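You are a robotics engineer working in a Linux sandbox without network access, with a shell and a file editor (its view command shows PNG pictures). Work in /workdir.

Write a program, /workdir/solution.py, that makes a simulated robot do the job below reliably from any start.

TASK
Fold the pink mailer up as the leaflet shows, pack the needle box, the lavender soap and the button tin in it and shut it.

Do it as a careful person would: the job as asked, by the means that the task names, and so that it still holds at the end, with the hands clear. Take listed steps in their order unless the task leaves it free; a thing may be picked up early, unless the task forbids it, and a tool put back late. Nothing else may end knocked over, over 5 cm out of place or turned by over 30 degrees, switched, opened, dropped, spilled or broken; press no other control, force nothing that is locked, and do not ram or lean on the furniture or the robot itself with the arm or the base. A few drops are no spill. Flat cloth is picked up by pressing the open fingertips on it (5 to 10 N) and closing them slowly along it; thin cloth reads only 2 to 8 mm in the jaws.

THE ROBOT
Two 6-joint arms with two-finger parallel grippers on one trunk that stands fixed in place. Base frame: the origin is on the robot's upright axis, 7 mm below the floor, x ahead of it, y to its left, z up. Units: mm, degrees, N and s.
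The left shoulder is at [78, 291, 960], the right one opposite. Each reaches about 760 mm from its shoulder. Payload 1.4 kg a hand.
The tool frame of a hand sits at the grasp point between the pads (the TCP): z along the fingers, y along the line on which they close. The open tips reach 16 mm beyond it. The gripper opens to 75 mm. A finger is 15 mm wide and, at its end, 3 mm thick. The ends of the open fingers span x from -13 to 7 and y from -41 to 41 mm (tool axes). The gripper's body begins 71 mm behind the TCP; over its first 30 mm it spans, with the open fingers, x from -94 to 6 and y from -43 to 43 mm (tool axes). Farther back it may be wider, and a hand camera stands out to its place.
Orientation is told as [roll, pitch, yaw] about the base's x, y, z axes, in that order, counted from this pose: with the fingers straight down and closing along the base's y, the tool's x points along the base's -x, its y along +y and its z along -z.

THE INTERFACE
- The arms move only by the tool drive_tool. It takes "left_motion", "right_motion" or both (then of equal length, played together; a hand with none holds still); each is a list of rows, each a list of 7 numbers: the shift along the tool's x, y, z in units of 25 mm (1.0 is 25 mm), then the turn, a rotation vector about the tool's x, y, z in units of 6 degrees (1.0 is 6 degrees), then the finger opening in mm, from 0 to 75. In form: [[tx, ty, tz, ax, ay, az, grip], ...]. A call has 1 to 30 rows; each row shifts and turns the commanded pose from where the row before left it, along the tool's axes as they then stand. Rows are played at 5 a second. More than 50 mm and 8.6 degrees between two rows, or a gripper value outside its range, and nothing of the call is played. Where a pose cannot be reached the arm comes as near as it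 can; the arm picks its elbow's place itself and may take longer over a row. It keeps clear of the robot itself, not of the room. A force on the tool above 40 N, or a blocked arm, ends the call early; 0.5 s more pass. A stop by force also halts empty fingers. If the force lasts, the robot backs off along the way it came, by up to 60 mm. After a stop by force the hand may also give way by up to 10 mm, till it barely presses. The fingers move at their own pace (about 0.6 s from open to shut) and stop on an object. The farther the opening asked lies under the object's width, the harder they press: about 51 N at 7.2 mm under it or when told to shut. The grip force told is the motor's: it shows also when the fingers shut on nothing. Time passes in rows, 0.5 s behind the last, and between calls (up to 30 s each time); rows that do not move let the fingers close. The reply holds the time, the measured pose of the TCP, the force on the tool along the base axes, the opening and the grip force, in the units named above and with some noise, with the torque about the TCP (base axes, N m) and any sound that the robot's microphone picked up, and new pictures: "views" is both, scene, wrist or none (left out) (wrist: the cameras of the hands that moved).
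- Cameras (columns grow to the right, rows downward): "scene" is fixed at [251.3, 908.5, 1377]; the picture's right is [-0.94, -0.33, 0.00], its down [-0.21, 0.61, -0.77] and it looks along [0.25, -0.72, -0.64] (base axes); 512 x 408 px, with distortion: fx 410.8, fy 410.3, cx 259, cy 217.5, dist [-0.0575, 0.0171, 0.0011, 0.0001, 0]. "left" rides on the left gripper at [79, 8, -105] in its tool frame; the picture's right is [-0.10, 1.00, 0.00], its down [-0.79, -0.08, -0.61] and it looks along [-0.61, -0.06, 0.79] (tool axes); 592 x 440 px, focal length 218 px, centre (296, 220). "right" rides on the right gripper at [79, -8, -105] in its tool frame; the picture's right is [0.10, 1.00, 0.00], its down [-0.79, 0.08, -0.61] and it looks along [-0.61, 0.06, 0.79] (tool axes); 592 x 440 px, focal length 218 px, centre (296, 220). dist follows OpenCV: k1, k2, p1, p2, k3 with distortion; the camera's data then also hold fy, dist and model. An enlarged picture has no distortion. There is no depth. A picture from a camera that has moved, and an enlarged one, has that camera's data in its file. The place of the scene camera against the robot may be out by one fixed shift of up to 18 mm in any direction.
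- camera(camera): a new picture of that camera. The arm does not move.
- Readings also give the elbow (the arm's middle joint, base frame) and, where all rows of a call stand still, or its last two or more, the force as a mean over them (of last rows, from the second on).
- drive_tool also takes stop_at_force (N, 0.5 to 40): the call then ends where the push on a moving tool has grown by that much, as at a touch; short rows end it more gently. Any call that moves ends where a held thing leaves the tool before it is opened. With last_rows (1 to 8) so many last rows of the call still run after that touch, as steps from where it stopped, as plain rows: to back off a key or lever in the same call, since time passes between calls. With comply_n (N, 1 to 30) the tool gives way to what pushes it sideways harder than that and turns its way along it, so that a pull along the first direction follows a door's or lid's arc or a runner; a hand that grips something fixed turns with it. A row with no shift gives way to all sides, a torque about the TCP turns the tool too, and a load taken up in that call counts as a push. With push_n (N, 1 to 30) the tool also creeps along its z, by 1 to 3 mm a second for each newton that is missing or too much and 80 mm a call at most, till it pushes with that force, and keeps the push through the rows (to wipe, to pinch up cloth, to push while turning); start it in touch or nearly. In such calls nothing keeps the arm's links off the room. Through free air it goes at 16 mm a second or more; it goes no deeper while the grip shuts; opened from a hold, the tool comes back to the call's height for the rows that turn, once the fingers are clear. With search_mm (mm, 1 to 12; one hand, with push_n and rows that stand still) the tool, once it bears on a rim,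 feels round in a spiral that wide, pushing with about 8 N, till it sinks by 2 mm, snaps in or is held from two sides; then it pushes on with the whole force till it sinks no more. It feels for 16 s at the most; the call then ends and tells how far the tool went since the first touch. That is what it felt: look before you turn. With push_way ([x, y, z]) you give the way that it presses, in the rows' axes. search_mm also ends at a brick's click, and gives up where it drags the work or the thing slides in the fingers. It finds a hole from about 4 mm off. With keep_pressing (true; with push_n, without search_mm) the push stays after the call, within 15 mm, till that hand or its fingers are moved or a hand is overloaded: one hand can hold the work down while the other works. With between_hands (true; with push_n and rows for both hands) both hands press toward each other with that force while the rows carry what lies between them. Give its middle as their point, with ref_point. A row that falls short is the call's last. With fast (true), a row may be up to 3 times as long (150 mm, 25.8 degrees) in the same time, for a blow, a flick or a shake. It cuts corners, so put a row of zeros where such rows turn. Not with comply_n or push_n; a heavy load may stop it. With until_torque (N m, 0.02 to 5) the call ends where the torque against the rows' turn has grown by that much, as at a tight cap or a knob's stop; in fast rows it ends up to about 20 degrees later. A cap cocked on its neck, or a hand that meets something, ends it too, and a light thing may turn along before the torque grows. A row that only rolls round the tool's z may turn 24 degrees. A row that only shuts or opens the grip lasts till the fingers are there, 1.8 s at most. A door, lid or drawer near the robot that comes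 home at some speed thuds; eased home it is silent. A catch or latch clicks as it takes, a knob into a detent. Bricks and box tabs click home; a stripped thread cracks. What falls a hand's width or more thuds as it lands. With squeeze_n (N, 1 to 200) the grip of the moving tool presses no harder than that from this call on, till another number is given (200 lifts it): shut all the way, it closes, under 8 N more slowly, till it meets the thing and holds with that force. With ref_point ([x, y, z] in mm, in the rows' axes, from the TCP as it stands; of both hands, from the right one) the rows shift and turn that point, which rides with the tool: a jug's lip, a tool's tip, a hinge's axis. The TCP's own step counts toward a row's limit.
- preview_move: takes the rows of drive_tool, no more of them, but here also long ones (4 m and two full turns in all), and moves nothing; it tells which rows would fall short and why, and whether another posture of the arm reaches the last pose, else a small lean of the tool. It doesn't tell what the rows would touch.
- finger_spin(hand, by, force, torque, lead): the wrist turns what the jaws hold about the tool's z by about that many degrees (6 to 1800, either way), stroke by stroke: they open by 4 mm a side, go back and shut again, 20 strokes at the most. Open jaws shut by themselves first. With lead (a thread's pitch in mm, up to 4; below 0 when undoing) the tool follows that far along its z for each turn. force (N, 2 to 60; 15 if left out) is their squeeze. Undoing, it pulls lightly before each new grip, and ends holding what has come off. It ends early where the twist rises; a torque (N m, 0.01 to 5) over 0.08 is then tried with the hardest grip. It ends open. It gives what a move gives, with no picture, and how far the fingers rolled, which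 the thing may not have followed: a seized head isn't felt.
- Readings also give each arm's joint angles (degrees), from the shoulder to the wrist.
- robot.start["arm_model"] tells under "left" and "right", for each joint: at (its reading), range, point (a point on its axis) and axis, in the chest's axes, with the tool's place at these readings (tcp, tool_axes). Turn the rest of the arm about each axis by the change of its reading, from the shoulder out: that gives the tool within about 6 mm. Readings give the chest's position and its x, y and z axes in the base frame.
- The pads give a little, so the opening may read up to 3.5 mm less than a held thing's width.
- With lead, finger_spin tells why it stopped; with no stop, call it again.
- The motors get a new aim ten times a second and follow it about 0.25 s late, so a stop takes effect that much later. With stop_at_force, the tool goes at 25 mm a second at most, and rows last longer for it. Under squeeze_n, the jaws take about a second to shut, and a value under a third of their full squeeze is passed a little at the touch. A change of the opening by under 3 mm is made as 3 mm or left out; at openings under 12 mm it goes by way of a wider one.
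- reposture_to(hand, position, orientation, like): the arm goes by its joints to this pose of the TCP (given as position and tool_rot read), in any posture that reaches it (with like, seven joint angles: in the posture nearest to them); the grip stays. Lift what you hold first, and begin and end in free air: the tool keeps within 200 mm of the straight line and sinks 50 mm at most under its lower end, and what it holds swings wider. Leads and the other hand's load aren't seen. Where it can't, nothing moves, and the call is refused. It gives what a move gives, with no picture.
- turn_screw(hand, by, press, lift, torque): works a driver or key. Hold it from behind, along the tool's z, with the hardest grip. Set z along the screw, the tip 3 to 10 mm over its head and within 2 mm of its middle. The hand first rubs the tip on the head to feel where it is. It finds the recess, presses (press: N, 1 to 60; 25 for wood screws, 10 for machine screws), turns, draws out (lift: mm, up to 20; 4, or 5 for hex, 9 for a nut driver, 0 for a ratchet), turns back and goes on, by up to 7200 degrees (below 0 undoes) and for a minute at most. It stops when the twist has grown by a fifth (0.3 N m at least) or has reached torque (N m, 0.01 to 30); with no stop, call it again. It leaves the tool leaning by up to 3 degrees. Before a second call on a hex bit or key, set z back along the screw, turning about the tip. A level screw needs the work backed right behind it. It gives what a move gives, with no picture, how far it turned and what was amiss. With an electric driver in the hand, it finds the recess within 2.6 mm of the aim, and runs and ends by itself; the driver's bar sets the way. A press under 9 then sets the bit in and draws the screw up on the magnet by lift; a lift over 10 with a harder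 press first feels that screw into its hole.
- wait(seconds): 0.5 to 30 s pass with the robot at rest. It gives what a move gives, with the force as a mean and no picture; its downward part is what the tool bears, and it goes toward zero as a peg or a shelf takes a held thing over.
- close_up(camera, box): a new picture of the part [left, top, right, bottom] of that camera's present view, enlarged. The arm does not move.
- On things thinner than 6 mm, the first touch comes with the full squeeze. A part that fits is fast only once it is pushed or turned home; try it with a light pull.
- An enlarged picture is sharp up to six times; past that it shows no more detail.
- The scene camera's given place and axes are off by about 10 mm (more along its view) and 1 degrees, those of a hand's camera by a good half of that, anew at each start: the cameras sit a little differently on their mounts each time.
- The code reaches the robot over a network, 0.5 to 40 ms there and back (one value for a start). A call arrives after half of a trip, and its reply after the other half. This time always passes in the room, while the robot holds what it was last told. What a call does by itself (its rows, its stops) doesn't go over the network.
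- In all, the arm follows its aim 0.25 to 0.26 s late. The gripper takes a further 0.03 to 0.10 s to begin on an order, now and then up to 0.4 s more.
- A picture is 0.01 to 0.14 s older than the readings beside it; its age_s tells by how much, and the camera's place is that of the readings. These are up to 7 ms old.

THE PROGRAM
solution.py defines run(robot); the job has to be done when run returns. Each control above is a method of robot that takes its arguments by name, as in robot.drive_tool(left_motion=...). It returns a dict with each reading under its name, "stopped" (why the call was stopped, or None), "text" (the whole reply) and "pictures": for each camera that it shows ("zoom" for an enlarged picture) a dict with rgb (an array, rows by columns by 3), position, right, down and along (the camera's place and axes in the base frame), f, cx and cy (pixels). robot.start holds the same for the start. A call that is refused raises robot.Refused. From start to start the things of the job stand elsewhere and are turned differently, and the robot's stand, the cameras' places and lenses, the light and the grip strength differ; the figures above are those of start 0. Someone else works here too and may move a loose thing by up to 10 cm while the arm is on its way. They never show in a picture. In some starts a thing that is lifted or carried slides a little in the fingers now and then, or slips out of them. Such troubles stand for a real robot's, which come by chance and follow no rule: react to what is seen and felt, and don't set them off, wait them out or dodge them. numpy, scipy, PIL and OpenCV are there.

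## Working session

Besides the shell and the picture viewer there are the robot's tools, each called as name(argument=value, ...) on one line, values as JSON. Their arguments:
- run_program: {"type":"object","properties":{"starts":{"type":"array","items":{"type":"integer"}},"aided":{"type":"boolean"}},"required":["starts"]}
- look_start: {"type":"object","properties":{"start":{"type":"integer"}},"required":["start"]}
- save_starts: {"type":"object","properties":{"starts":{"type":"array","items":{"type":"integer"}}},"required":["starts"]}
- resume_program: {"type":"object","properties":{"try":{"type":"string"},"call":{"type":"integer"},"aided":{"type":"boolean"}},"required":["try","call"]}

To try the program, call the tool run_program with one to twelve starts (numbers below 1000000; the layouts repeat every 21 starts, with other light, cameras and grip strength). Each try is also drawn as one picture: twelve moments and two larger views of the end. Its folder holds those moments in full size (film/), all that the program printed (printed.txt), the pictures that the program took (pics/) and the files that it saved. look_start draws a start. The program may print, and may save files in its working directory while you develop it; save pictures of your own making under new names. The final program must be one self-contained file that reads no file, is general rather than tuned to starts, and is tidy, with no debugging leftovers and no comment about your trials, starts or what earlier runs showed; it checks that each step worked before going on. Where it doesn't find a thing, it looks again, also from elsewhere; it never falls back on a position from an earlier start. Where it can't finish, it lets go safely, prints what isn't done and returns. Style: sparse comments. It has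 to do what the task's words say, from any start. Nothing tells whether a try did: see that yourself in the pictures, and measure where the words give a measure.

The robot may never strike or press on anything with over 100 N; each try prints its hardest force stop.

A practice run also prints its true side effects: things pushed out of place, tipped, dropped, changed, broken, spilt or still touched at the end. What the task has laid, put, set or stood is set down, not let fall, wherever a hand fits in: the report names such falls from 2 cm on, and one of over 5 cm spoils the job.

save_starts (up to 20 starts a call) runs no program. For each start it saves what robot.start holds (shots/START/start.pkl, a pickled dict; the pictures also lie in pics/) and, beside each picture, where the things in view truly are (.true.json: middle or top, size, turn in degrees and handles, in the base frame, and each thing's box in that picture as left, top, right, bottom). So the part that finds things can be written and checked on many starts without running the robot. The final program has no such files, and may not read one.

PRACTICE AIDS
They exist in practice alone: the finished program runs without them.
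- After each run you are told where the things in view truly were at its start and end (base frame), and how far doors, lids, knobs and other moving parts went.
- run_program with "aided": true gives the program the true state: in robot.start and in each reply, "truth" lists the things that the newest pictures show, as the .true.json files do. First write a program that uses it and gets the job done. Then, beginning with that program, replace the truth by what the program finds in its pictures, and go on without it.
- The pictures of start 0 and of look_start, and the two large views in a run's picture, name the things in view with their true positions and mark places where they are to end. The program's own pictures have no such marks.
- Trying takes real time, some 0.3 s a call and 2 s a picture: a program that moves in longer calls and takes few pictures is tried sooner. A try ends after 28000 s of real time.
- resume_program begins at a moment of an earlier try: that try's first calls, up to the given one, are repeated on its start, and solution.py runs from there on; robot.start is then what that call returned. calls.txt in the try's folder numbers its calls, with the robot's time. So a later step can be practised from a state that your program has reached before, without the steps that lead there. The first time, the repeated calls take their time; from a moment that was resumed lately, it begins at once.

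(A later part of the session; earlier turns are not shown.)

```bash
cd /workdir && sed -i 's/distance_transform_edt(~chart) - 2 for/distance_transform_edt(~chart) - 4 for/' src/42_table.py; sed -n 1,182p src/55_strokes.py
```

```text
# ---------------------------------------------------------------- strokes

def thickness(tools, ways, length=13):
    """How far the end of the shut fingers stands out one way, for each attitude."""
    end = HAND[HAND[:, 2] >= -length]
    return (np.einsum('...ij,...i->...j', tools, ways) @ end[:, :3].T + end[:, 3]).max(-1, keepdims=True)


def beyond(values, limit, scale):
    return (np.maximum(values - limit, 0) / scale) ** 2


def rim(shape, edge):
    """A point on a panel's edge, the way out of the panel there and the way in which the panel folds."""
    panel, point, outward = edge
    place, axes = shape.on(panel, *point)
    return place, axes @ unit(vec(*outward, 0)), axes[:, 2]


def behind(shape, edge, force=0, gap=0, reach=13, **more):
    """A stroke's point with the fingertips behind a panel, bearing on its edge or just inside of it."""
    place, outward, normal = rim(shape, edge)

    def slope(tools):
        return np.maximum(np.degrees(np.arctan2(-tools[..., 2] @ normal, -tools[..., 2] @ outward)), 0)

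    def at(tools):
        angle = slope(tools)[..., None]
        face, back = cos(angle) * normal - sin(angle) * outward, cos(angle) * outward + sin(angle) * normal
        tip = place - back * reach - face * (thickness(tools, face, reach) + CARD / 2 + gap)
        sunk = np.maximum(shape.table + 1 + thickness(tools, -Z) - tip[..., 2:], 0)
        return tip + back * sunk / np.maximum(back[..., 2:], 0.3)

    def wish(tools):
        return beyond(slope(tools), 45, 10) + beyond(-tools[..., 0] @ normal, 0.2, 0.12)

    point = dict(at=at, wish=wish, shape=shape, step=10)
    if gap <= 0:
        point.update(push=force * normal, touch=[edge[0], PANELS[edge[0]][0]])
    return dict(point, **more)


def shoving(shapes, edge, force, **more):
    """A stroke that pushes a panel on through some shapes."""
    return [behind(shapes[0], edge, gap=12, **more)] + [
        behind(shape, edge, force * min(i, 1), -8 * (i < 2), **more) for i, shape in enumerate(shapes)]


def poking(shapes, panel, spot, force):
    """A stroke that pushes a panel on through some shapes with the very fingertips."""
    def point(shape, gap, push):
        place, axes = shape.on(panel, *spot)
        way = axes[:, 2] * np.sign(force)
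        return dict(at=lambda tools: place - way * (thickness(tools, way) + CARD / 2 + gap), shape=shape,
                    push=push * way, step=10)

    return [point(shapes[0], 14, 0)] + [point(shape, 1, abs(force) * min(i, 1)) for i, shape in enumerate(shapes)]


def beside(shape, edge, out, up=-CARD / 2, **more):
    """A stroke's point with the upright fingers' flat side toward the edge of a panel."""
    place, outward, _ = rim(shape, edge)
    level = shape.way(*edge[2])
    options = np.vstack([attitude(-Z, np.cross(Z, level * side)) @ spin(Y, np.arange(-30, 31, 5)) for side in (-1, 1)])
    return dict(at=lambda tools: place + 3 * level + out * outward + (up + 7 * abs(tools[..., 2:, 0])) * Z, shape=shape,
                options=options, wish=lambda tools: (tools[..., 2, 0] / 0.25) ** 2, **{'steady': 100, 'step': 12, **more})


def prying(shapes, edge, force):
    """A stroke that presses against the edge of a flat panel and so lifts it."""
    lifting = [beside(shape, edge, 0, -1, push=-force * rim(shape, edge)[1], touch=[edge[0]]) for shape in shapes[1:]]
    return [beside(shapes[0], edge, 14, 22), beside(shapes[0], edge, 8), *lifting, beside(shapes[-1], edge, 15, 0, push=0 * Z)]


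def nudging(shapes, edge):
    """A stroke that pushes the flat blank by an edge through some poses."""
    pushing = [beside(shape, edge, 0, push=-3 * Z - 2 * shape.way(*edge[2]), touch=NAMES, steady=10) for shape in shapes]
    return [beside(shapes[0], edge, 18, 22), beside(shapes[0], edge, 14), *pushing,
            beside(shapes[-1], edge, 8, 4, push=0 * Z, rows=3), beside(shapes[-1], edge, 14, 25)]


def unrolling(shape, side):
    """A stroke in which the upright fingers pass out between the ears and take a side's inner wall along."""
    def point(u, w, force, touch=side_panels(side)[:3]):
        return dict(at=shape.at(side * u, 0, w), shape=shape, push=shape.way(side * force, 0), touch=touch, step=12,
                    wish=lambda tools: (angle_to(tools[..., 2], -Z) / 12) ** 2 + (tools[..., 0] @ shape.way(3, 0)) ** 2)

    return [point(40, 70, 0, ()), point(112, 70, 1), point(155, 48, 2), point(228, 25, 2), point(228, 25, 0), point(150, 150, 0)]


def straddling(shape, side, outside, gap, inside, lean, inward=0):
    """A stroke's point with one fingertip on a side's inner wall and one by its outer wall, some way from the top."""
    v = lean - 13
    near = shape.on(('outer', side), side * (171.4 - outside), v, -CARD / 2 - gap)[0]
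    far, axes = shape.on(('inner', side), side * (178.2 + inside), v, -CARD / 2)
    return dict(at=(near + far) / 2, grip=min(np.linalg.norm(far - near), 75), options=pinching(far - near),
                touch=side_panels(side),
                wish=lambda tools: ((tools[..., 2] @ shape.way(0, 1) - sin(lean)) / 0.2) ** 2,
                shape=shape, push=2.5 * axes[:, 2] - shape.way(side * inward, 0), step=8, rows=2)


def palming(shape, side, force):
    """A stroke's point with the fingers astride a rolled side and the edge of the gripper's body on its ridge."""
    options = np.array([attitude(shape.way(0, sin(lean), -cos(lean)), shape.way(0, -1)) for lean in (38, 42)])
    return dict(at=lambda tools: shape.at(side * 95, -34, HEIGHT + 3) - tools @ PALM_EDGE, options=options,
                shape=shape, touch=side_panels(side),
                hug=True, grip=15, push=-force * Z, step=6, rows=4)


def leading(shapes, edge, opening=40, away=45, steady=900, ease=25, first=None, touch=()):
    """A stroke that pinches a panel some way inside its edge and leads it through some shapes.

    If the mailer has another shape at first, the closing fingers take the panel from there.
    """
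    def point(shape, back=0, actual=None, **more):
        _, outward, normal = rim(shape, edge)
        place, _, across = rim(actual or shape, edge)
        return dict(at=lambda tools: place - back * np.cross(across, np.cross(tools[..., 2], across)),
                    shape=actual or shape, options=pinching(normal),
                    wish=lambda tools: (angle_to(tools[..., 2], -outward) / ease) ** 2,
                    steady=steady, touch=[edge[0], *touch], step=15, **more)

    frames = [shape.on(edge[0], 0, 0)[1] for shape in shapes]
    led = [point(shape, turned=frame @ last.T) for shape, frame, last in zip(shapes[1:], frames[1:], frames)]
    return [point(shapes[0], away, first, grip=opening), point(shapes[0], 0, first), point(shapes[0], grip=0, rows=7),
            *led, point(shapes[-1], grip=opening, rows=4), point(shapes[-1], away)]


def carrying(shape, thing, yaw, foot, last_yaw, tilt=0 * Z):
    """A stroke that takes a thing by its sides, across a yaw, and sets it down turned and perhaps on an edge."""
    def lean(tools, up):
        return (angle_to(tools @ vec(sin(15), 0, cos(15)), -up) / 18) ** 2

    def point(place, across, up, grip, steady=900, **more):
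        return dict(at=place, options=pinching(across, (-8, 0, 8)), shape=shape, grip=grip, steady=steady, step=14,
                    wish=lambda tools: lean(tools, up), touch=['floor', 'front', 'back'], **more)

    def hidden(tools):
        corners = thing.middle + thing.corners[::3 if thing.round else 1] @ thing.axes.T
        return np.any([shape.cast(corner, grasp + 54 * Z + tools @ EYE - corner) < 1 for corner in corners], 0)

    width, grasp = thing.size[1], vec(*thing.middle[:2], shape.table + BOARD + 3)
    across, change = heading(yaw + 90), turn(tilt) @ turn(Z * (last_yaw - yaw))
    foot, up = foot + width / 2 * sin(np.linalg.norm(tilt)) * Z, change @ Z
    return [dict(point(grasp + 54 * Z, across, Z, width + 20), wish=lambda tools: lean(tools, Z) + 18 * hidden(tools)),
            point(grasp, across, Z, width + 20, 25),
            point(foot + 105 * up, change @ across, up, width, 25, turned=change, roll=360),
            point(foot + 4 * up, change @ across, up, width + 7)]


def forking(shape, side):
    """A stroke in which one finger sweeps a wing round onto the lid, and the other then meets it from behind."""
    corner, axes = shape.on('lid', side * 87, 192)
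    outward, normal = side * axes[:, 0], axes[:, 2]

    def point(out, ahead, grip, angle, **more):
        return dict(at=corner + out * outward + (ahead - grip / 2) * normal, grip=grip, options=pinching(normal),
                    shape=shape.folded({('wing', side): angle}), touch=[('wing', side), 'lid'], steady=60, step=10,
                    wish=lambda tools: (angle_to(tools[..., 2], -outward) / 30) ** 2, **more)

    return [point(62, 36, 52, 55), point(20, 39, 52, 70), point(-12, 42, 52, 112),
            point(-34, 28, 38, 142), point(-38, 3, 0, 175, rows=12), point(-38, 30, 40, 140), point(36, 44, 54, 95)]


def tucking(shape, lid, tuck, gap=0, force=0):
    """A stroke's point with one fingertip on the tuck flap and, once that is bent right in, the other on the lid."""
    shape, tilt = shape.folded({'lid': lid, 'tuck': tuck}), max(lid - 28, 0)
    near, (hinge, axes) = shape.on('tuck', 0, 291, -CARD / 2 - gap)[0], shape.on('lid', 0, 129.8, -CARD / 2)
    across = shape.way(0, cos(tilt), sin(tilt))
    grip = min((hinge - near) @ axes[:, 2] / (across @ axes[:, 2]) + 18 * (tuck < 120), 75)
    return dict(at=near + across * grip / 2, grip=grip, options=pinching(across), shape=shape, step=8, steady=6, rows=3,
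                evenly=True, touch=['lid', 'tuck'], push=force * shape.way(0, sin(18 + lid / 2), -cos(18 + lid / 2)),
                wish=lambda tools: (tools[..., 2] @ shape.way(1, 0) / 0.4) ** 2)


def lowering(shape, lid, tilt, grip):
    """A stroke's point with the rear fingertip on the lid and the other one out in front of the mailer."""
    shape, across = shape.folded({'lid': lid, 'tuck': 180 - lid}), shape.way(0, cos(tilt), sin(tilt))
    return dict(tucking(shape, lid, 180 - lid), at=shape.on('lid', 0, 190, -CARD / 2)[0] - across * grip / 2, grip=grip,
                options=pinching(across), push=-4 * Z, touch=['lid', 'tuck', 'front'], alone=True)
```

```bash
cd /workdir && sed -n 120,160p exp/dbg.py; cat > exp/cur.py <<'E'
def pry(self, arm, path):
    self.note(self.holder,'hold');self.note(arm,'a');plan_of(self,path[:3])
    self.rig.move(arm, path[1], dict(push=-3 * Z, rows=2));self.note(arm,'b')
    inward = unit(path[2]['push'] * [1, 1, 0])
    touching = vec(*(path[1]['at'] + 8 * inward)[:2], arm.tip[2])
    self.rig.move(arm, dict(at=touching, step=3), dict(push=path[2]['push'] + inward - 3 * Z, rows=3));self.note(arm,'c');self.rig.view(arm)
    for p in path[2:-1]: self.rig.move(arm,p);self.note(arm,'d');self.rig.view(arm)
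    self.rig.move(arm, dict(rows=5));self.note(arm, 'top')
    self.rig.move(arm, path[-1])
Job.pry=pry
@logged
def run(robot):
    H=resume(robot,'116_start6/415');Hands.quiet=0
    H.start_side(-1)
E
./build.sh exp/cur.py
```

```text
        if tag=='after': print('put',m.local(vec(*t['centre'])).round(),round((t['yaw']-m.yaw)%180-90),t['tilt'],end=' ')
        else: print(tag,((to_own(H,t['centre'])-arm.tip)@arm.pose[1]).round(),end=' ')
Hands.snap=_snap
def verbose():
    b=Hands.begin
    def begin(H,plan):
        if plan.path: plan_of(H,(plan.hold or [])+plan.path)
        r=b(H,plan);H.holder and H.note(H.holder,'.hold');return r
    Hands.begin=begin
def loud(name):
    f=getattr(Job,name)
    def g(H,*a):
        Hands.quiet=0
        try: f(H,*a)
        finally: Hands.quiet=1
    g.__name__=name;setattr(Job,name,g)
def precise(side=1):
    global show,PRECISE;PRECISE=True
    def show(rig,arm,m,tag=''):
        I=lambda v,k=0:','.join(f'{x:.{k}f}' for x in v);S=rig.robot;t=S.T['pink mailer']
        A=lambda n:(f"{S.T[n]['now']:.1f}" if S.T[n]['n']>=S.moved else '?')
        print(S.n+getattr(rig,'n0',0),tag,arm.side[0],I(m.local(arm.tip),1),'e',I((arm.tip-arm.aim[0])@m.axes),'F',I(arm.felt@m.axes),f'w{arm.width:.1f} |',I(t['centre'][:2]),f"{t['yaw']:.0f}",t['tilt'] or '','| f',A('front'),'b',A('back'),'oti',*[A(c) for c in side_panels(side)[:3]])
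def wrenches():
    t=Rig.take
    def take(rig,r):
        t(rig,r)
        with open('wrench.pkl','ab') as o: pickle.dump((rig.robot.n+getattr(rig,'n0',0),r['stopped'],{a.side:dict(q=a.q,cmd=solve(a.side,*a.command)[0],F=a.felt,T=r[a.side+'_ft_torque'],unsure=a.unsure,sag=a.sag,push=a.push) for a in rig.arms},r['text'] if r['stopped'] else ''),o)
    Rig.take=take
```

resume_program(try="116_start6", call=415, aided=true)

```text
start 6: the program ran to its end; ended at 1143 s after 34 calls; force stops 0; side effects: none; picture: runs/117_start6/film.png
truly, at the start (base frame, mm): pink mailer middle [423.0, 362.0, 743.0], turned -53.0 degrees; needle box middle [594.0, -40.0, 757.0], turned -168.0 degrees; pink mailer inside top [426.0, 364.0, 744.0], turned -53.0 degrees; lavender soap middle [608.0, -134.0, 758.0], turned -177.0 degrees; button tin middle [580.0, 54.0, 758.0], turned -172.0 degrees; pink mailer front wall middle [349.0, 306.0, 743.0], turned to 0.0 degrees (shut 90.0, open 0.0); pink mailer right front ear middle [422.0, 211.0, 743.0], turned to -0.0 degrees (shut 90.0, open 0.0); pink mailer left front ear middle [277.0, 402.0, 743.0], turned to -0.0 degrees (shut 90.0, open 0.0); pink mailer right outer wall middle [504.0, 254.0, 743.0], turned to -0.0 degrees (shut 90.0, open 0.0); pink mailer right wall top middle [528.0, 222.0, 743.0], turned to 0.0 degrees (shut 90.0, open 0.0); pink mailer right inner wall middle [552.0, 191.0, 743.0], turned to 0.0 degrees (shut 90.0, open 0.0); pink mailer left outer wall middle [341.0, 469.0, 743.0], turned to -0.0 degrees (shut 90.0, open 0.0); pink mailer back wall middle [497.0, 418.0, 743.0], turned to -0.0 degrees (shut 90.0, open 0.0); pink mailer right back ear middle [568.0,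 321.0, 743.0], turned to 0.0 degrees (shut 90.0, open 0.0); pink mailer left wall top middle [317.0, 501.0, 743.0], turned to 0.0 degrees (shut 90.0, open 0.0); pink mailer left back ear middle [423.0, 513.0, 743.0], turned to 0.0 degrees (shut 90.0, open 0.0)
truly, at the end (base frame, mm): pink mailer middle [394.0, 22.0, 743.0], turned -85.0 degrees; pink mailer inside top [398.0, 22.0, 744.0], turned -85.0 degrees; button tin middle [580.0, 53.0, 758.0], turned -172.0 degrees; pink mailer right lid wing middle [494.0, -83.0, 861.0], turned to 0.0 degrees (shut 90.0, open 0.0); pink mailer right wall top middle [403.0, -73.0, 816.0], turned to 90.0 degrees (shut 90.0, open 0.0); pink mailer left lid wing middle [472.0, 144.0, 861.0], turned to 0.8 degrees (shut 90.0, open 0.0); pink mailer lid middle [484.0, 31.0, 861.0], turned to -31.5 degrees (shut 90.0, open 0.0); pink mailer tuck flap middle [531.0, 35.0, 935.0], turned to 3.8 degrees (shut 90.0, open 0.0); pink mailer right inner wall middle [403.0, -69.0, 780.0], turned to 89.4 degrees (shut 90.0, open 0.0); pink mailer right outer wall middle [403.0, -76.0, 779.0], turned to 89.6 degrees (shut 90.0, open 0.0); pink mailer right front ear middle [371.0, -76.0, 779.0], turned to 89.5 degrees (shut 90.0, open 0.0); pink mailer right back ear middle [436.0, -70.0, 779.0], turned to 89.5 degrees (shut 90.0, open 0.0); pink mailer front wall middle [336.0, 16.0, 779.0], turned to 88.0 degrees (shut 90.0, open 0.0); pink mailer left back ear middle [417.0, 124.0, 779.0], turned to 79.0 degrees (shut 90.0, open 0.0); pink mailer back wall middle [452.0, 27.0, 779.0], turned to 87.5 degrees (shut 90.0, open 0.0); pink mailer left front ear middle [352.0, 117.0, 779.0], turned to 81.7 degrees (shut 90.0, open 0.0)
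truly, parts that move: pink mailer front wall turns from 90 (shut) to 0 (open) degrees: 0 at the start, 0 to 148.1 on the way, 88 at the end; pink mailer right front ear turns from 90 (shut) to 0 (open) degrees: -0 at the start, -31 to 144.3 on the way, 89.5 at the end; pink mailer left front ear turns from 90 (shut) to 0 (open) degrees: -0 at the start, -31 to 145.5 on the way, 81.7 at the end; pink mailer right outer wall turns from 90 (shut) to 0 (open) degrees: -0 at the start, -0 to 91.8 on the way, 89.6 at the end; pink mailer right wall top turns from 90 (shut) to 0 (open) degrees: 0 at the start, 0 to 90.1 on the way, 90 at the end; pink mailer right inner wall turns from 90 (shut) to 0 (open) degrees: 0 at the start, 0 to 128.6 on the way, 89.4 at the end; pink mailer left outer wall turns from 90 (shut) to 0 (open) degrees: -0 at the start, -0 to 9.3 on the way, -0 at the end; pink mailer back wall turns from 90 (shut) to 0 (open) degrees: -0 at the start, -1.6 to 145.9 on the way, 87.5 at the end
== 449 lid=-32 tuck=4 ~ tuck=9(4)
DONE
```

```bash
cd /workdir; cat runs/117_start6/log.txt; ls runs/117_start6/pics/*.png | xargs -n1 basename | tr '\n' ' '; python3 mont.py v/a.png 3 0.75 $(ls runs/117_start6/pics/*_left.png | head -5) $(ls runs/117_start6/pics/*_scene.png | sed -n 6p)
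```

```text
plan 9 left 419 hold r 5,-20,-5 e 5,-5,-7 F -2,1,26  [394, 22, 743] y-85 front=88 back=87 fe-=82 be-=79 fe+=90 be+=90 o+=90 t+=90 i+=89
420 a l -268,-0,29 e -0,-0,-2 F 1,-3,1  
      [-267.8    0.    30.6] z [ 0.  0. -1.] x [ 0. -1.  0.] [ -1.  30. 112.  38.   0.  -7.] -1
      [-261.8    0.     6.8] z [ 0.  0. -1.] x [ 0. -1.  0.] [ -2.  34. 113.  33.   0.  -8.] -1
      [-253.6    0.     9.5] z [ 0.  0. -1.] x [ 0. -1.  0.] [ -3.  33. 113.  34.   0.  -9.] -1
422 b l -262,-4,3 e 0,-4,-4 F -1,1,2  
424 c l -248,-4,-3 e 6,-4,-6 F -9,-4,1  
427 d l -235,-1,11 e 18,-1,1 F -2,-1,-2  
430 d l -214,5,30 e 34,5,-1 F -1,1,-2  
433 d l -205,2,46 e 31,2,-7 F -1,1,-3  
436 d l -196,-0,57 e 21,-0,-12 F 0,0,-2  
439 d l -186,-1,66 e 9,-1,-13 F -2,-4,-1  
442 top l -186,-2,66 e 8,-2,-13 F -1,-3,-1  
== 449 lid=-32 tuck=4 ~ tuck=9(4)
DONE
469_zoom.png 473_scene.png 474_scene.png 476_scene.png 478_scene.png 479_left.png 481_scene.png 482_left.png 484_scene.png 485_left.png 487_scene.png 488_left.png 490_scene.png 491_left.png 493_scene.png 494_left.png 496_scene.png 501_left.png 502_right.png 503_zoom.png 
```

View /workdir/v/a.png

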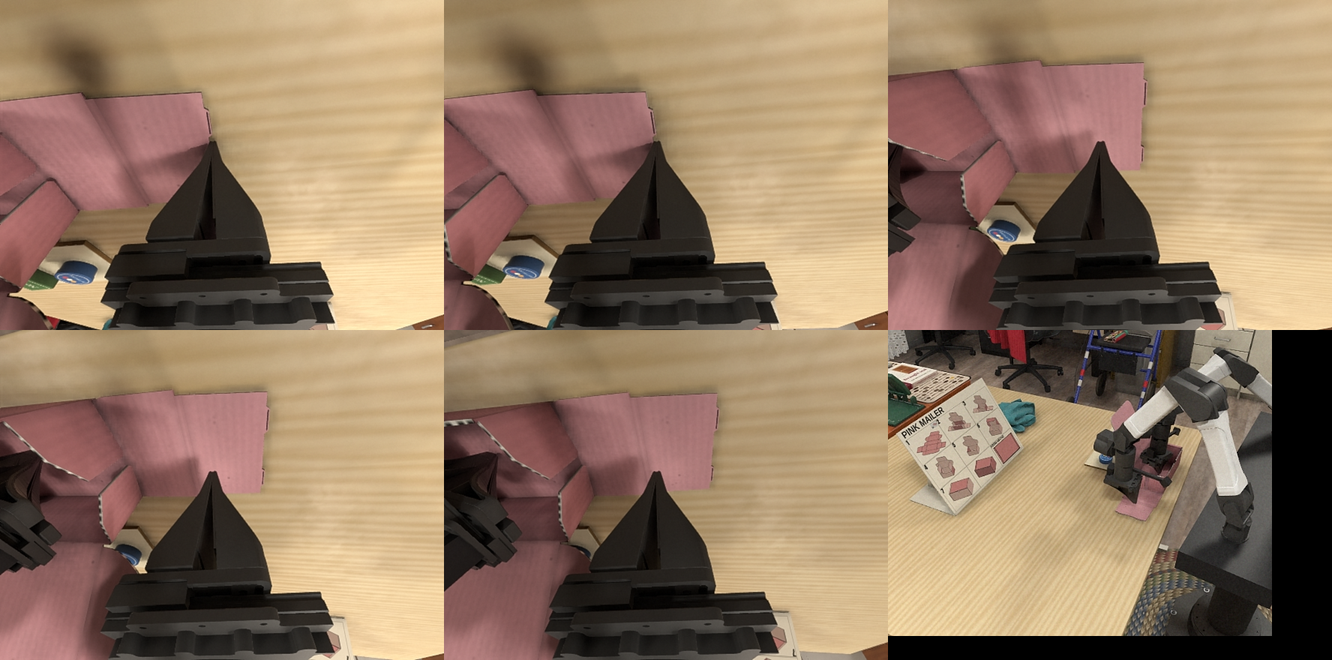

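```bash
cd /workdir && python3 - <<'E'
import sys;sys.path.insert(0,'exp')
from ed import *
sub('src/70_job.py',"""        self.rig.move(arm, path[1], dict(push=-3 * Z, rows=2))
        inward = unit(path[2]['push'] * [1, 1, 0])
        touching = vec(*(path[1]['at'] + 8 * inward)[:2], arm.tip[2])
        self.rig.move(arm, dict(at=touching, step=3), dict(push=path[2]['push'] + inward - 3 * Z, rows=3))
""","""        \"\"\"Feel for the table beside a flat panel, then lift the panel by its edge.\"\"\"
        self.rig.move(arm, path[1], dict(push=-9 * Z, rows=4))
        path = [dict(point, at=point['at'] + (arm.tip - arm.aim[0] + 1) * Z) for point in path]
        inward = unit(path[2]['push'] * [1, 1, 0])
        self.rig.move(arm, dict(path[1], push=-2.5 * Z, rows=2), dict(at=path[1]['at'] + 8 * inward, step=3),
                      dict(push=path[2]['push'] + inward - 3.5 * Z, rows=3))
""")
sub('src/70_job.py',"shapes = [mailer.folded({('top', side): angle}) for angle in (0, 2, 18, 36, 54, 72)]","shapes = [mailer.folded(side_folds(side, (0, angle, 0))) for angle in (0, 2, 18, 36, 54, 72)]")
E
grep -n "def folded" -B12 -A22 src/30_model.py; python3 - <<'E'
import pickle,cv2,numpy as np
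ims=[]
for n in (111,130):
    for v in pickle.load(open(f'/workdir/runs/116_start14/look{n:04d}.views','rb')): ims.append(cv2.resize(v['rgb'],(440,330))[...,::-1])
cv2.imwrite('/workdir/v/a.png',np.vstack([np.hstack(ims[:3]),np.hstack(ims[3:])]))
E
```

```text
111-        return self.state[[0, 1, 3]]
112-
113-    @property
114-    def axes(self):
115-        return turn(Z * self.yaw)
116-
117-    def __getitem__(self, crease):
118-        return self.state[5 + CREASES.index(crease)]
119-
120-    def __setitem__(self, crease, angle):
121-        self.state[5 + CREASES.index(crease)] = angle
122-
123:    def folded(self, angles):
124-        copy = Mailer(self.state)
125-        for crease, angle in angles.items():
126-            copy[crease] = angle
127-        return copy
128-
129-    def moved(self, x, y, yaw):
130-        return Mailer([x, y, self.state[2], yaw, *self.state[4:]])
131-
132-    def rolled(self, side):
133-        """Whether a side has caught: else its outer wall would have sprung back."""
134-        return self['outer', side] > 78
135-
136-    def latched(self):
137-        """The angles of the creases that the rolled sides hold fast."""
138-        return {crease: 89 if crease in ('front', 'back') else 90
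139-                for side in (-1, 1) if self.rolled(side) for crease in ('front', 'back', *side_panels(side))}
140-
141-    def tipped(self, angle):
142-        """The mailer with its front wall (below 0: its back wall) flat on the table and the floor raised."""
143-        copy = self.folded({'back' if angle < 0 else 'front': abs(angle)})
144-        copy.state[4] = angle
145-        return copy
```

View /workdir/v/a.png

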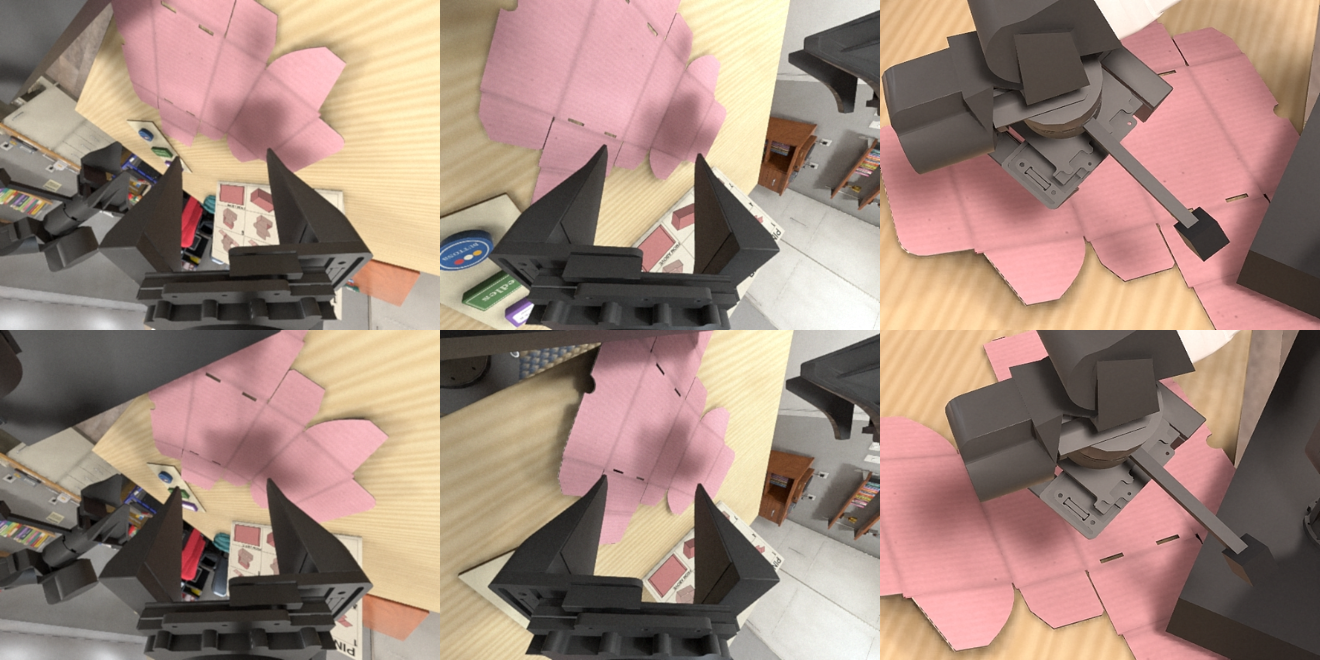

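```bash
cd /workdir; cat exp/walk.py; cat exp/feas.py | head -50
```

```text
exec(open('/workdir/exp/lays.py').read())
import io
def one(n):
    o=io.StringIO();t0=time.time();notes=[]
    with contextlib.redirect_stdout(o):
        H=layout(n);H.table.tall=4*ndimage.distance_transform_edt(~ndimage.binary_opening(H.table.tall<=0,iterations=10));shifts=0
        H.arrange(lid_prying,crosswise(H.mailer),EASY-6)
        for _ in range(40):
            task=next(H.to_do(),None)
            if not task: break
            name=task[0].__name__+''.join(str(getattr(x,'name',x))[0] for x in task[1:]);k=len(o.getvalue());print('>>',name)
            try:
                task[0](*task[1:]);c=int(re.findall(r'plan (-?\d+)',o.getvalue()[k:])[-1])
                if c>=EASY+8*(name=='tuck_in'): notes.append(f'{name}={c}')
            except Trouble as e:
                notes.append(f'{name}:{e}'.replace('the hands do not reach','NO').upper());old=H.table,H.mailer.pose
                if task[0].__name__=='pack': task[1].packed=True;continue
                G=job_at((400,20,-85));G.mailer.state[5:]=H.mailer.state[5:];adopt(G.rig)
                try: getattr(G,task[0].__name__)(*task[1:])
                except Trouble: break
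                H.mailer.state[5:]=G.mailer.state[5:]
    open(f'/tmp/walk{n}.txt','w').write(o.getvalue())
    print(n,f"{H.rig.robot.robot.t:.0f}s cpu {time.time()-t0:.0f} shifts {o.getvalue().count('shift')}",*notes,flush=True)
with multiprocessing.get_context('fork').Pool(2) as P: P.map(one,[int(a) for a in sys.argv[1:]] or range(20),1)
exec(open('/workdir/exp/sim.py').read())
class Done(Exception): pass
def bare_table(z):
    t=Table.__new__(Table);t.height=z-1.4;t.things=[];t.low=t.tall=np.full((250,400),500.);t.offset=150;t.inward=X;return t
def job_at(pose,folds={},z=742):
    return Job(Rig(Spy(Fake())),Mailer([pose[0],pose[1],z,pose[2],0]+[0]*len(CREASES)).folded(folds),bare_table(z))
def recipe_of(H,step,*a):
    def p(r,*_): raise Done(r)
    H.prepare=p
    try: getattr(H,step)(*a)
    except Done as d: del H.prepare;return d.args[0]
_G={}
def _one(p):
    H=_G['H'];pl=H.plan(*_G['r'](H.mailer.moved(*p)));return '.' if not pl.path else ('0123456789' if pl.arm.side=='left' else 'abcdefghij')[int(pl.cost//10)]
def fmap(step,folds,*a,xs=(340,380,420),ys=(0,80,160,240,320),ws=range(-15,-151,-15),r=None):
    H=_G['H']=job_at((400,0,-90),folds);_G['r']=r or recipe_of(H,step,*a);print(step,a,'yaw',list(ws),'x',xs)
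    with multiprocessing.get_context('fork').Pool(2) as P:
        for y in ys: print(f'{y:4}','|'.join(''.join(P.map(_one,[(x,y,w) for w in ws],1)) for x in xs),flush=True)
WALLS={'front':80,'back':74,'lid':-37}
TRAY={'front':89,'back':89,'lid':-38,**{(k,s):90 for s in(-1,1) for k in('front ear','back ear','outer','top','inner')}}
def worst(H,arm,p):
    b=balls(arm.side,p['q'],p.get('grip',0));out=[]
    for n in NAMES:
        g=p['shape'].distance(b,[k for k in NAMES if k!=n]);l=BALL_ROOM+BALL_RADIUS-g
        if n in p.get('touch',()): l=np.where(BULKY,l-8,-9)
        if l.max()>1: i=l.argmax();out.append(f'{short(n)}:{l.max():.0f}@{HAND[i,:3] if i<len(HAND) else i}')
    l=BALL_ROOM+BALL_RADIUS-(b[:,2]-H.table.height+2)
    return out+[f'table:{l.max():.0f}']*int(l.max()>1)+[f'plate:{j:.0f}' for j in [jostling(bodies(arm,p['q'],20,p.get('push',0*Z)),[])] if j>1]
def explain(H,pts,arm):
    c,path=H.planner.stroke(arm,pts,limit=200);print(arm.side,round(min(c,999)))
    g=0
    for p in path or []: g=p.setdefault('grip',g);m=p['shape'];print('  ',m.local(p['at']).round(),'z',p['axes'][:,2]@m.axes,'x',p['axes'][:,0]@m.axes,p['q'].round(),*worst(H,arm,p))
```

```bash
cd /workdir && python3 - <<'E'
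import sys;sys.path.insert(0,'exp')
from ed import *
sub('src/55_strokes.py','''def unrolling(shape, side):''','''def dragging(shapes, spot):
    """A stroke that draws the mailer through some places, unturned, with the upright fingertips pressed on its floor."""
    def point(shape, height, push):
        return dict(at=shape.at(*spot, height), push=push, shape=shape, steady=900, step=10, rows=2,
                    wish=lambda tools: (angle_to(tools[..., 2], -Z) / 7) ** 2)

    drawing = [point(shape, 0, 2.5 * unit(shapes[-1].centre - shapes[0].centre) - 6 * Z) for shape in shapes]
    return [point(shapes[0], 25, 0 * Z), point(shapes[0], 0, -6 * Z), *drawing,
            point(shapes[-1], 0, -5 * Z), point(shapes[-1], 25, 0 * Z)]


def unrolling(shape, side):''')
sub('src/60_work.py',"yield (NAMES[panel], point[:2], outward[:2]), np.vstack","yield nudging, (NAMES[panel], point[:2], outward[:2]), np.vstack")
sub('src/60_work.py','"""Edges by which the flat blank can be pushed, each with the poses that it then goes through."""','"""Strokes and edges by which the flat blank can be pushed, each with the poses that it then goes through."""')
between('src/60_work.py',"    def nudge(self, goal):","    def tow(self, goal):",'''    def nudge(self, goal, pushes=()):
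        """The plan for the drag, or for the one of some pushes, that takes the mailer nearest to a pose."""
        start = self.mailer.pose
        drags = [(dragging, spot, np.linspace(start, start + way, 17))
                 for way in ((goal - start) * [1, 1, 0] + X, 120 * X) for spot in ((0, 0), (0, 35))]
        strokes, places, poses = zip(*drags, *pushes)
        poses = np.array(poses)
        lack = np.maximum(self.table.lack(self.mailer, poses), 0)
        left = apart(poses, goal) + 5 * (np.maximum.accumulate(lack, 1) - lack[:, :1] + lack) + beyond(-poses[..., 0], -330, 8)
        for _ in range(150):
            which, length = np.unravel_index(left[:, 1:].argmin(), left[:, 1:].shape)
            shapes = [self.mailer.moved(*poses[which, round(i)]) for i in np.linspace(0, length + 1, length // 4 + 2)]
            plan = self.plan([strokes[which](shapes, places[which])], limit=EASY)
            if plan.path:
                break
            left[which, max(length - 1, 0):] = np.inf
        return plan

''')
sub('src/60_work.py',"""        plan = (self.tow if self.mailer['front'] > 55 else self.nudge)(self.stopover(goal))
""","""        goal = self.stopover(goal)
        plan = self.tow(goal) if self.mailer['front'] > 55 else self.nudge(goal, slides(self.mailer))
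""")
sub('src/60_work.py',"""            if plan.cost < 45:
                break
        return plan
""","""            if plan.cost < 45:
                return plan
        return self.nudge(goal)
""")
E
grep -n "def between" -A6 exp/ed.py; ./build.sh exp/full.py; cat > /tmp/t3.py <<'E'
exec(open('/workdir/exp/feas.py').read())
H=fake_job('116_start3/702')
r=Planner.route
def route(P,arm,goal,m,grip=None):
    try: return r(P,arm,goal,m,grip)
    except Trouble:
        q=solve(arm.side,*arm.aim)[0];print('NOWAY',arm.side,q.round(),goal.round(),arm.aim[0].round(),m.local(arm.aim[0]).round(),grip,arm.grip,worst(H,arm,dict(q=q,shape=m,grip=arm.grip)),worst(H,arm,dict(q=goal,shape=m,grip=arm.grip)));raise
Planner.route=route
H.start_wing(-1)
E
OMP_NUM_THREADS=1 python3 /tmp/t3.py 2>&1 | tail -8 | cut -c1-250; sed -n '702,$p' runs/116_start3/calls.txt | tr '\n' ';'; tail -7 runs/116_start3/log.txt
```

```text
3:def between(path,a,b,new):
4-    s=open(path).read();i=s.index(a);j=s.index(b,i) if b else len(s);open(path,'w').write(s[:i]+new+s[j:])
  File "<string>", line 1780, in look
  File "<string>", line 1768, in watch
  File "<string>", line 1579, in travel
  File "/tmp/t3.py", line 5, in route
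    try: return r(P,arm,goal,m,grip)
                ~^^^^^^^^^^^^^^^^^^^
  File "<string>", line 1169, in route
Trouble: a hand finds no free way
702 1658.4 s close_up;703 1663.8 s drive_tool;704 1673.4 s drive_tool;705 1674.2 s drive_tool;706 1675.1 s drive_tool;707 1681.6 s drive_tool;708 1682.7 s drive_tool;709 1684.8 s drive_tool;710 1691.5 s drive_tool;711 1693.6 s drive_tool;712 1704.1 s drive_tool;713 1705.4 s drive_tool;714 1711.3 s drive_tool;715 1717.9 s drive_tool;716 1720.2 s drive_tool;717 1730.5 s drive_tool;718 1731.8 s drive_tool;719 1737.7 s drive_tool;720 1744.3 s drive_tool;721 1746.7 s drive_tool;722 1757.0 s drive_tool;723 1758.3 s drive_tool;724 1764.4 s drive_tool;725 1769.3 s drive_tool;>> start_wing -1    best pose [425  35 -70] 15 1
   shift [425.  35. -70.] 7 left
TROUBLE a hand finds no free way
TROUBLE a hand finds no free way
TROUBLE a hand finds no free way
Stopped: a hand finds no free way. Not done: shutting the mailer
DONE
```

```bash
cd /workdir && OMP_NUM_THREADS=1 python3 /tmp/t3.py 2>/dev/null | cut -c1-250; python3 - <<'E'
import pickle,cv2,numpy as np
ims=[]
for s,n in ((3,702),(7,638),(14,130),(6,415)):
    t=pickle.load(open(f'/workdir/runs/116_start{s}/{n}.state','rb'))['more']['table']
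    im=np.dstack([np.where(t['low']<=0,255,40)]*3).astype(np.uint8);im[t['tall']<=0]=(255,128,0);im[::25,:]//=2;im[:,12::25]//=2;im[:,187]=(0,0,255);ims.append(im[::-1,::-1])
cv2.imwrite('/workdir/v/a.png',np.hstack(ims))
E
```

```text
   best pose [425  35 -70] 15 1
   shift [425.  35. -70.] 7 left
NOWAY left [-48.  69.  30.  85.   3.  22.] [  0.  31.  81.  68. -40. -14.] [385. -26. 823.] [ 44. -58.  91.] None 30.0 [] []
NOWAY left [-48.  69.  30.  85.   3.  22.] [  0.  31.  81.  68. -40. -14.] [385. -26. 823.] [ 44. -58.  91.] None 30.0 [] []
```

View /workdir/v/a.png

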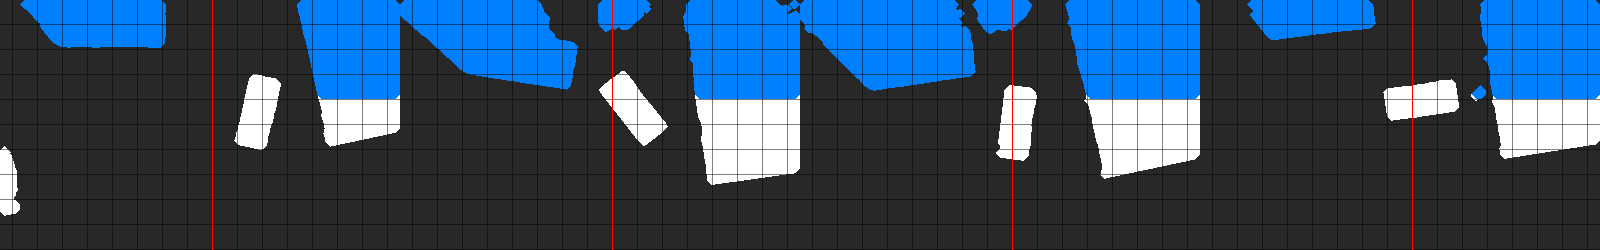

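```bash
cd /workdir && cat >> /tmp/t3.py <<'E'
E
sed -i 's/^H.start_wing(-1)/try: H.start_wing(-1)\nexcept Trouble: pass/' /tmp/t3.py; cat >> /tmp/t3.py <<'E'
arm=H.rig.left;P=H.planner;q=solve(arm.side,*arm.aim)[0];oth=standing(H.rig.right);print('right',H.rig.right.aim[0])
g=vec(0,31,81,68,-40,-14)
for e in (q,g):
  for s in sidesteps('left',e)[1]: print(s.round(),P.crowding(arm,np.linspace(e,s,9),30,[H.mailer],oth,least=10).round())
print(P.crowding(arm,np.linspace(q,g,19),30,[H.mailer],oth,least=10).round())
print(H.mailer.pose,fmt(H.mailer))
E
OMP_NUM_THREADS=1 python3 /tmp/t3.py 2>&1 | tail -24 | cut -c1-250
```

```text
   best pose [425  35 -70] 15 1
   shift [425.  35. -70.] 7 left
NOWAY left [-48.  69.  30.  85.   3.  22.] [  0.  31.  81.  68. -40. -14.] [385. -26. 823.] [ 44. -58.  91.] None 30.0 [] []
NOWAY left [-48.  69.  30.  85.   3.  22.] [  0.  31.  81.  68. -40. -14.] [385. -26. 823.] [ 44. -58.  91.] None 30.0 [] []
right [ 330.  -425.9  979.6]
[-48.  69.  30.  85.   3.  22.] [1. 1. 1. 1. 1. 1. 1. 1. 1.]
[-40.  45.  70.  68.   3.  29.] [ 1.  6. 11. 15. 19. 20. 20. 20. 20.]
[-49.  39.  81.  64.   3.  21.] [ 1.  2.  3.  3.  4.  4.  1. -1. -3.]
[-57.  48.  66.  71.   2.  13.] [  1.  -3.  -7. -11. -16. -17. -17. -17. -17.]
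[  0.  31.  81.  68. -40. -14.] [-17. -17. -17. -17. -17. -17. -17. -17. -17.]
[  5.  32.  71.  81. -40.  -8.] [-17. -17. -17. -17. -17. -17. -17. -17. -17.]
[  0.  30.  72.  78. -40. -14.] [-17. -17. -17. -17. -17. -17. -17. -17. -17.]
[ 11.  20.  93.  76. -39.  -0.] [-17. -17. -17. -17. -17. -17. -17. -17. -17.]
[  0.  11. 105.  65. -40. -14.] [-17. -17. -17. -17. -17. -17. -17. -17. -17.]
[-11.  15.  99.  57. -39. -28.] [-17. -17. -17. -17. -17. -17. -17. -17. -17.]
[-13.  30.  79.  61. -39. -30.] [-17. -17. -16. -11.  -7.  -8.  -4.  -1.  -0.]
[  1.  13.  20.  21.  23.  19.  21.  24.  23.  21.  18.  21.  17.  16.  15.   6.  -6. -17. -17.]
[425.  35. -70.] [425.   35.  731.6] y-70.0 front=89 back=89 lid=-23 tuck=60 fe-=90 be-=90 w-=4 o-=90 t-=90 i-=90 fe+=90 be+=90 w+=98 o+=90 t+=90 i+=90
```

```bash
cd /workdir && cat >> /tmp/t3.py <<'E'
for s in ([-57,48,66,71,2,13],[-49,39,81,64,3,21]):
  s=vec(*s);print(chain('left',s)[0].round())
  for e in sidesteps('left',g)[1]: print(P.crowding(arm,np.linspace(s,e,14),30,[H.mailer],oth,least=10).round())
for d in np.eye(6)[:4]:
  for k in(-1,1): print(d*k,P.crowding(arm,np.linspace(q,q+12*k*d,9),30,[H.mailer],oth,least=10).round())
E
OMP_NUM_THREADS=1 python3 /tmp/t3.py 2>&1 | tail -24 | cut -c1-250
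```

```text
[292. -28. 840.]
[-17. -13.   5.  19.  21.  14.   4.  24.  22.  14.  13.   1. -15. -17.]
[-17. -12.  10.  20.  20.   7.  15.  19.  20.  -4. -13. -17. -17. -17.]
[-17. -13.   8.  20.  21.  11.   4.  19.  14.   6. -12. -17. -17. -17.]
[-17. -10.  12.  20.  15.   6.  14.  16.  -5. -17. -17. -17. -17. -17.]
[-17. -12.   6.  19.  20.  13.   6.  -1.  -8. -17. -17. -17. -17. -17.]
[-17. -15.  -1.  14.  20.  20.  14.   7.   3.   0.  -6. -17. -17. -17.]
[-17. -17.  -2.  13.  20.  21.  15.   5.   8.  19.   9.  15.   7.  -0.]
[322.  36. 843.]
[ -4.   9.  19.  20.  14.   7.  16.  19.  17.  10.   8.  -7. -17. -17.]
[ -4.  12.  20.  18.   7.  11.  17.  11.   0.  -8. -17. -17. -17. -17.]
[ -4.  11.  20.  19.  10.   3.  13.  17.  12.  -7. -17. -17. -17. -17.]
[ -4.  12.  20.  17.   7.   6.  10.  -7. -13. -17. -17. -17. -17. -17.]
[ -4.   9.  19.  20.  12.   5.  -5. -11. -17. -17. -17. -17. -17. -17.]
[ -4.   7.  16.  20.  19.  12.   7.   2.  -4.  -5. -11. -17. -17. -17.]
[-4.  7. 16. 20. 19. 14.  7.  8. 15. 18. 14. 14.  7. -0.]
[-1. -0. -0. -0. -0. -0.] [  1.  -6. -10. -15. -17. -17. -17. -17. -17.]
[1. 0. 0. 0. 0. 0.] [ 1.  7. 13. 17. 20. 20. 21. 22. 22.]
[-0. -1. -0. -0. -0. -0.] [ 1.  5.  9. 12. 15. 17. 18. 20. 20.]
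[0. 1. 0. 0. 0. 0.] [ 1. -4. -0.  1.  3. 15. 19. 15. 21.]
[-0. -0. -1. -0. -0. -0.] [ 1.  3.  5.  7.  8. 10. 11. 13. 14.]
[0. 0. 1. 0. 0. 0.] [ 1. -1. -4.  1.  6.  9. 11. 13. 15.]
[-0. -0. -0. -1. -0. -0.] [1. 1. 1. 1. 1. 1. 1. 1. 1.]
[0. 0. 0. 1. 0. 0.] [1. 1. 1. 1. 1. 1. 1. 1. 1.]
```

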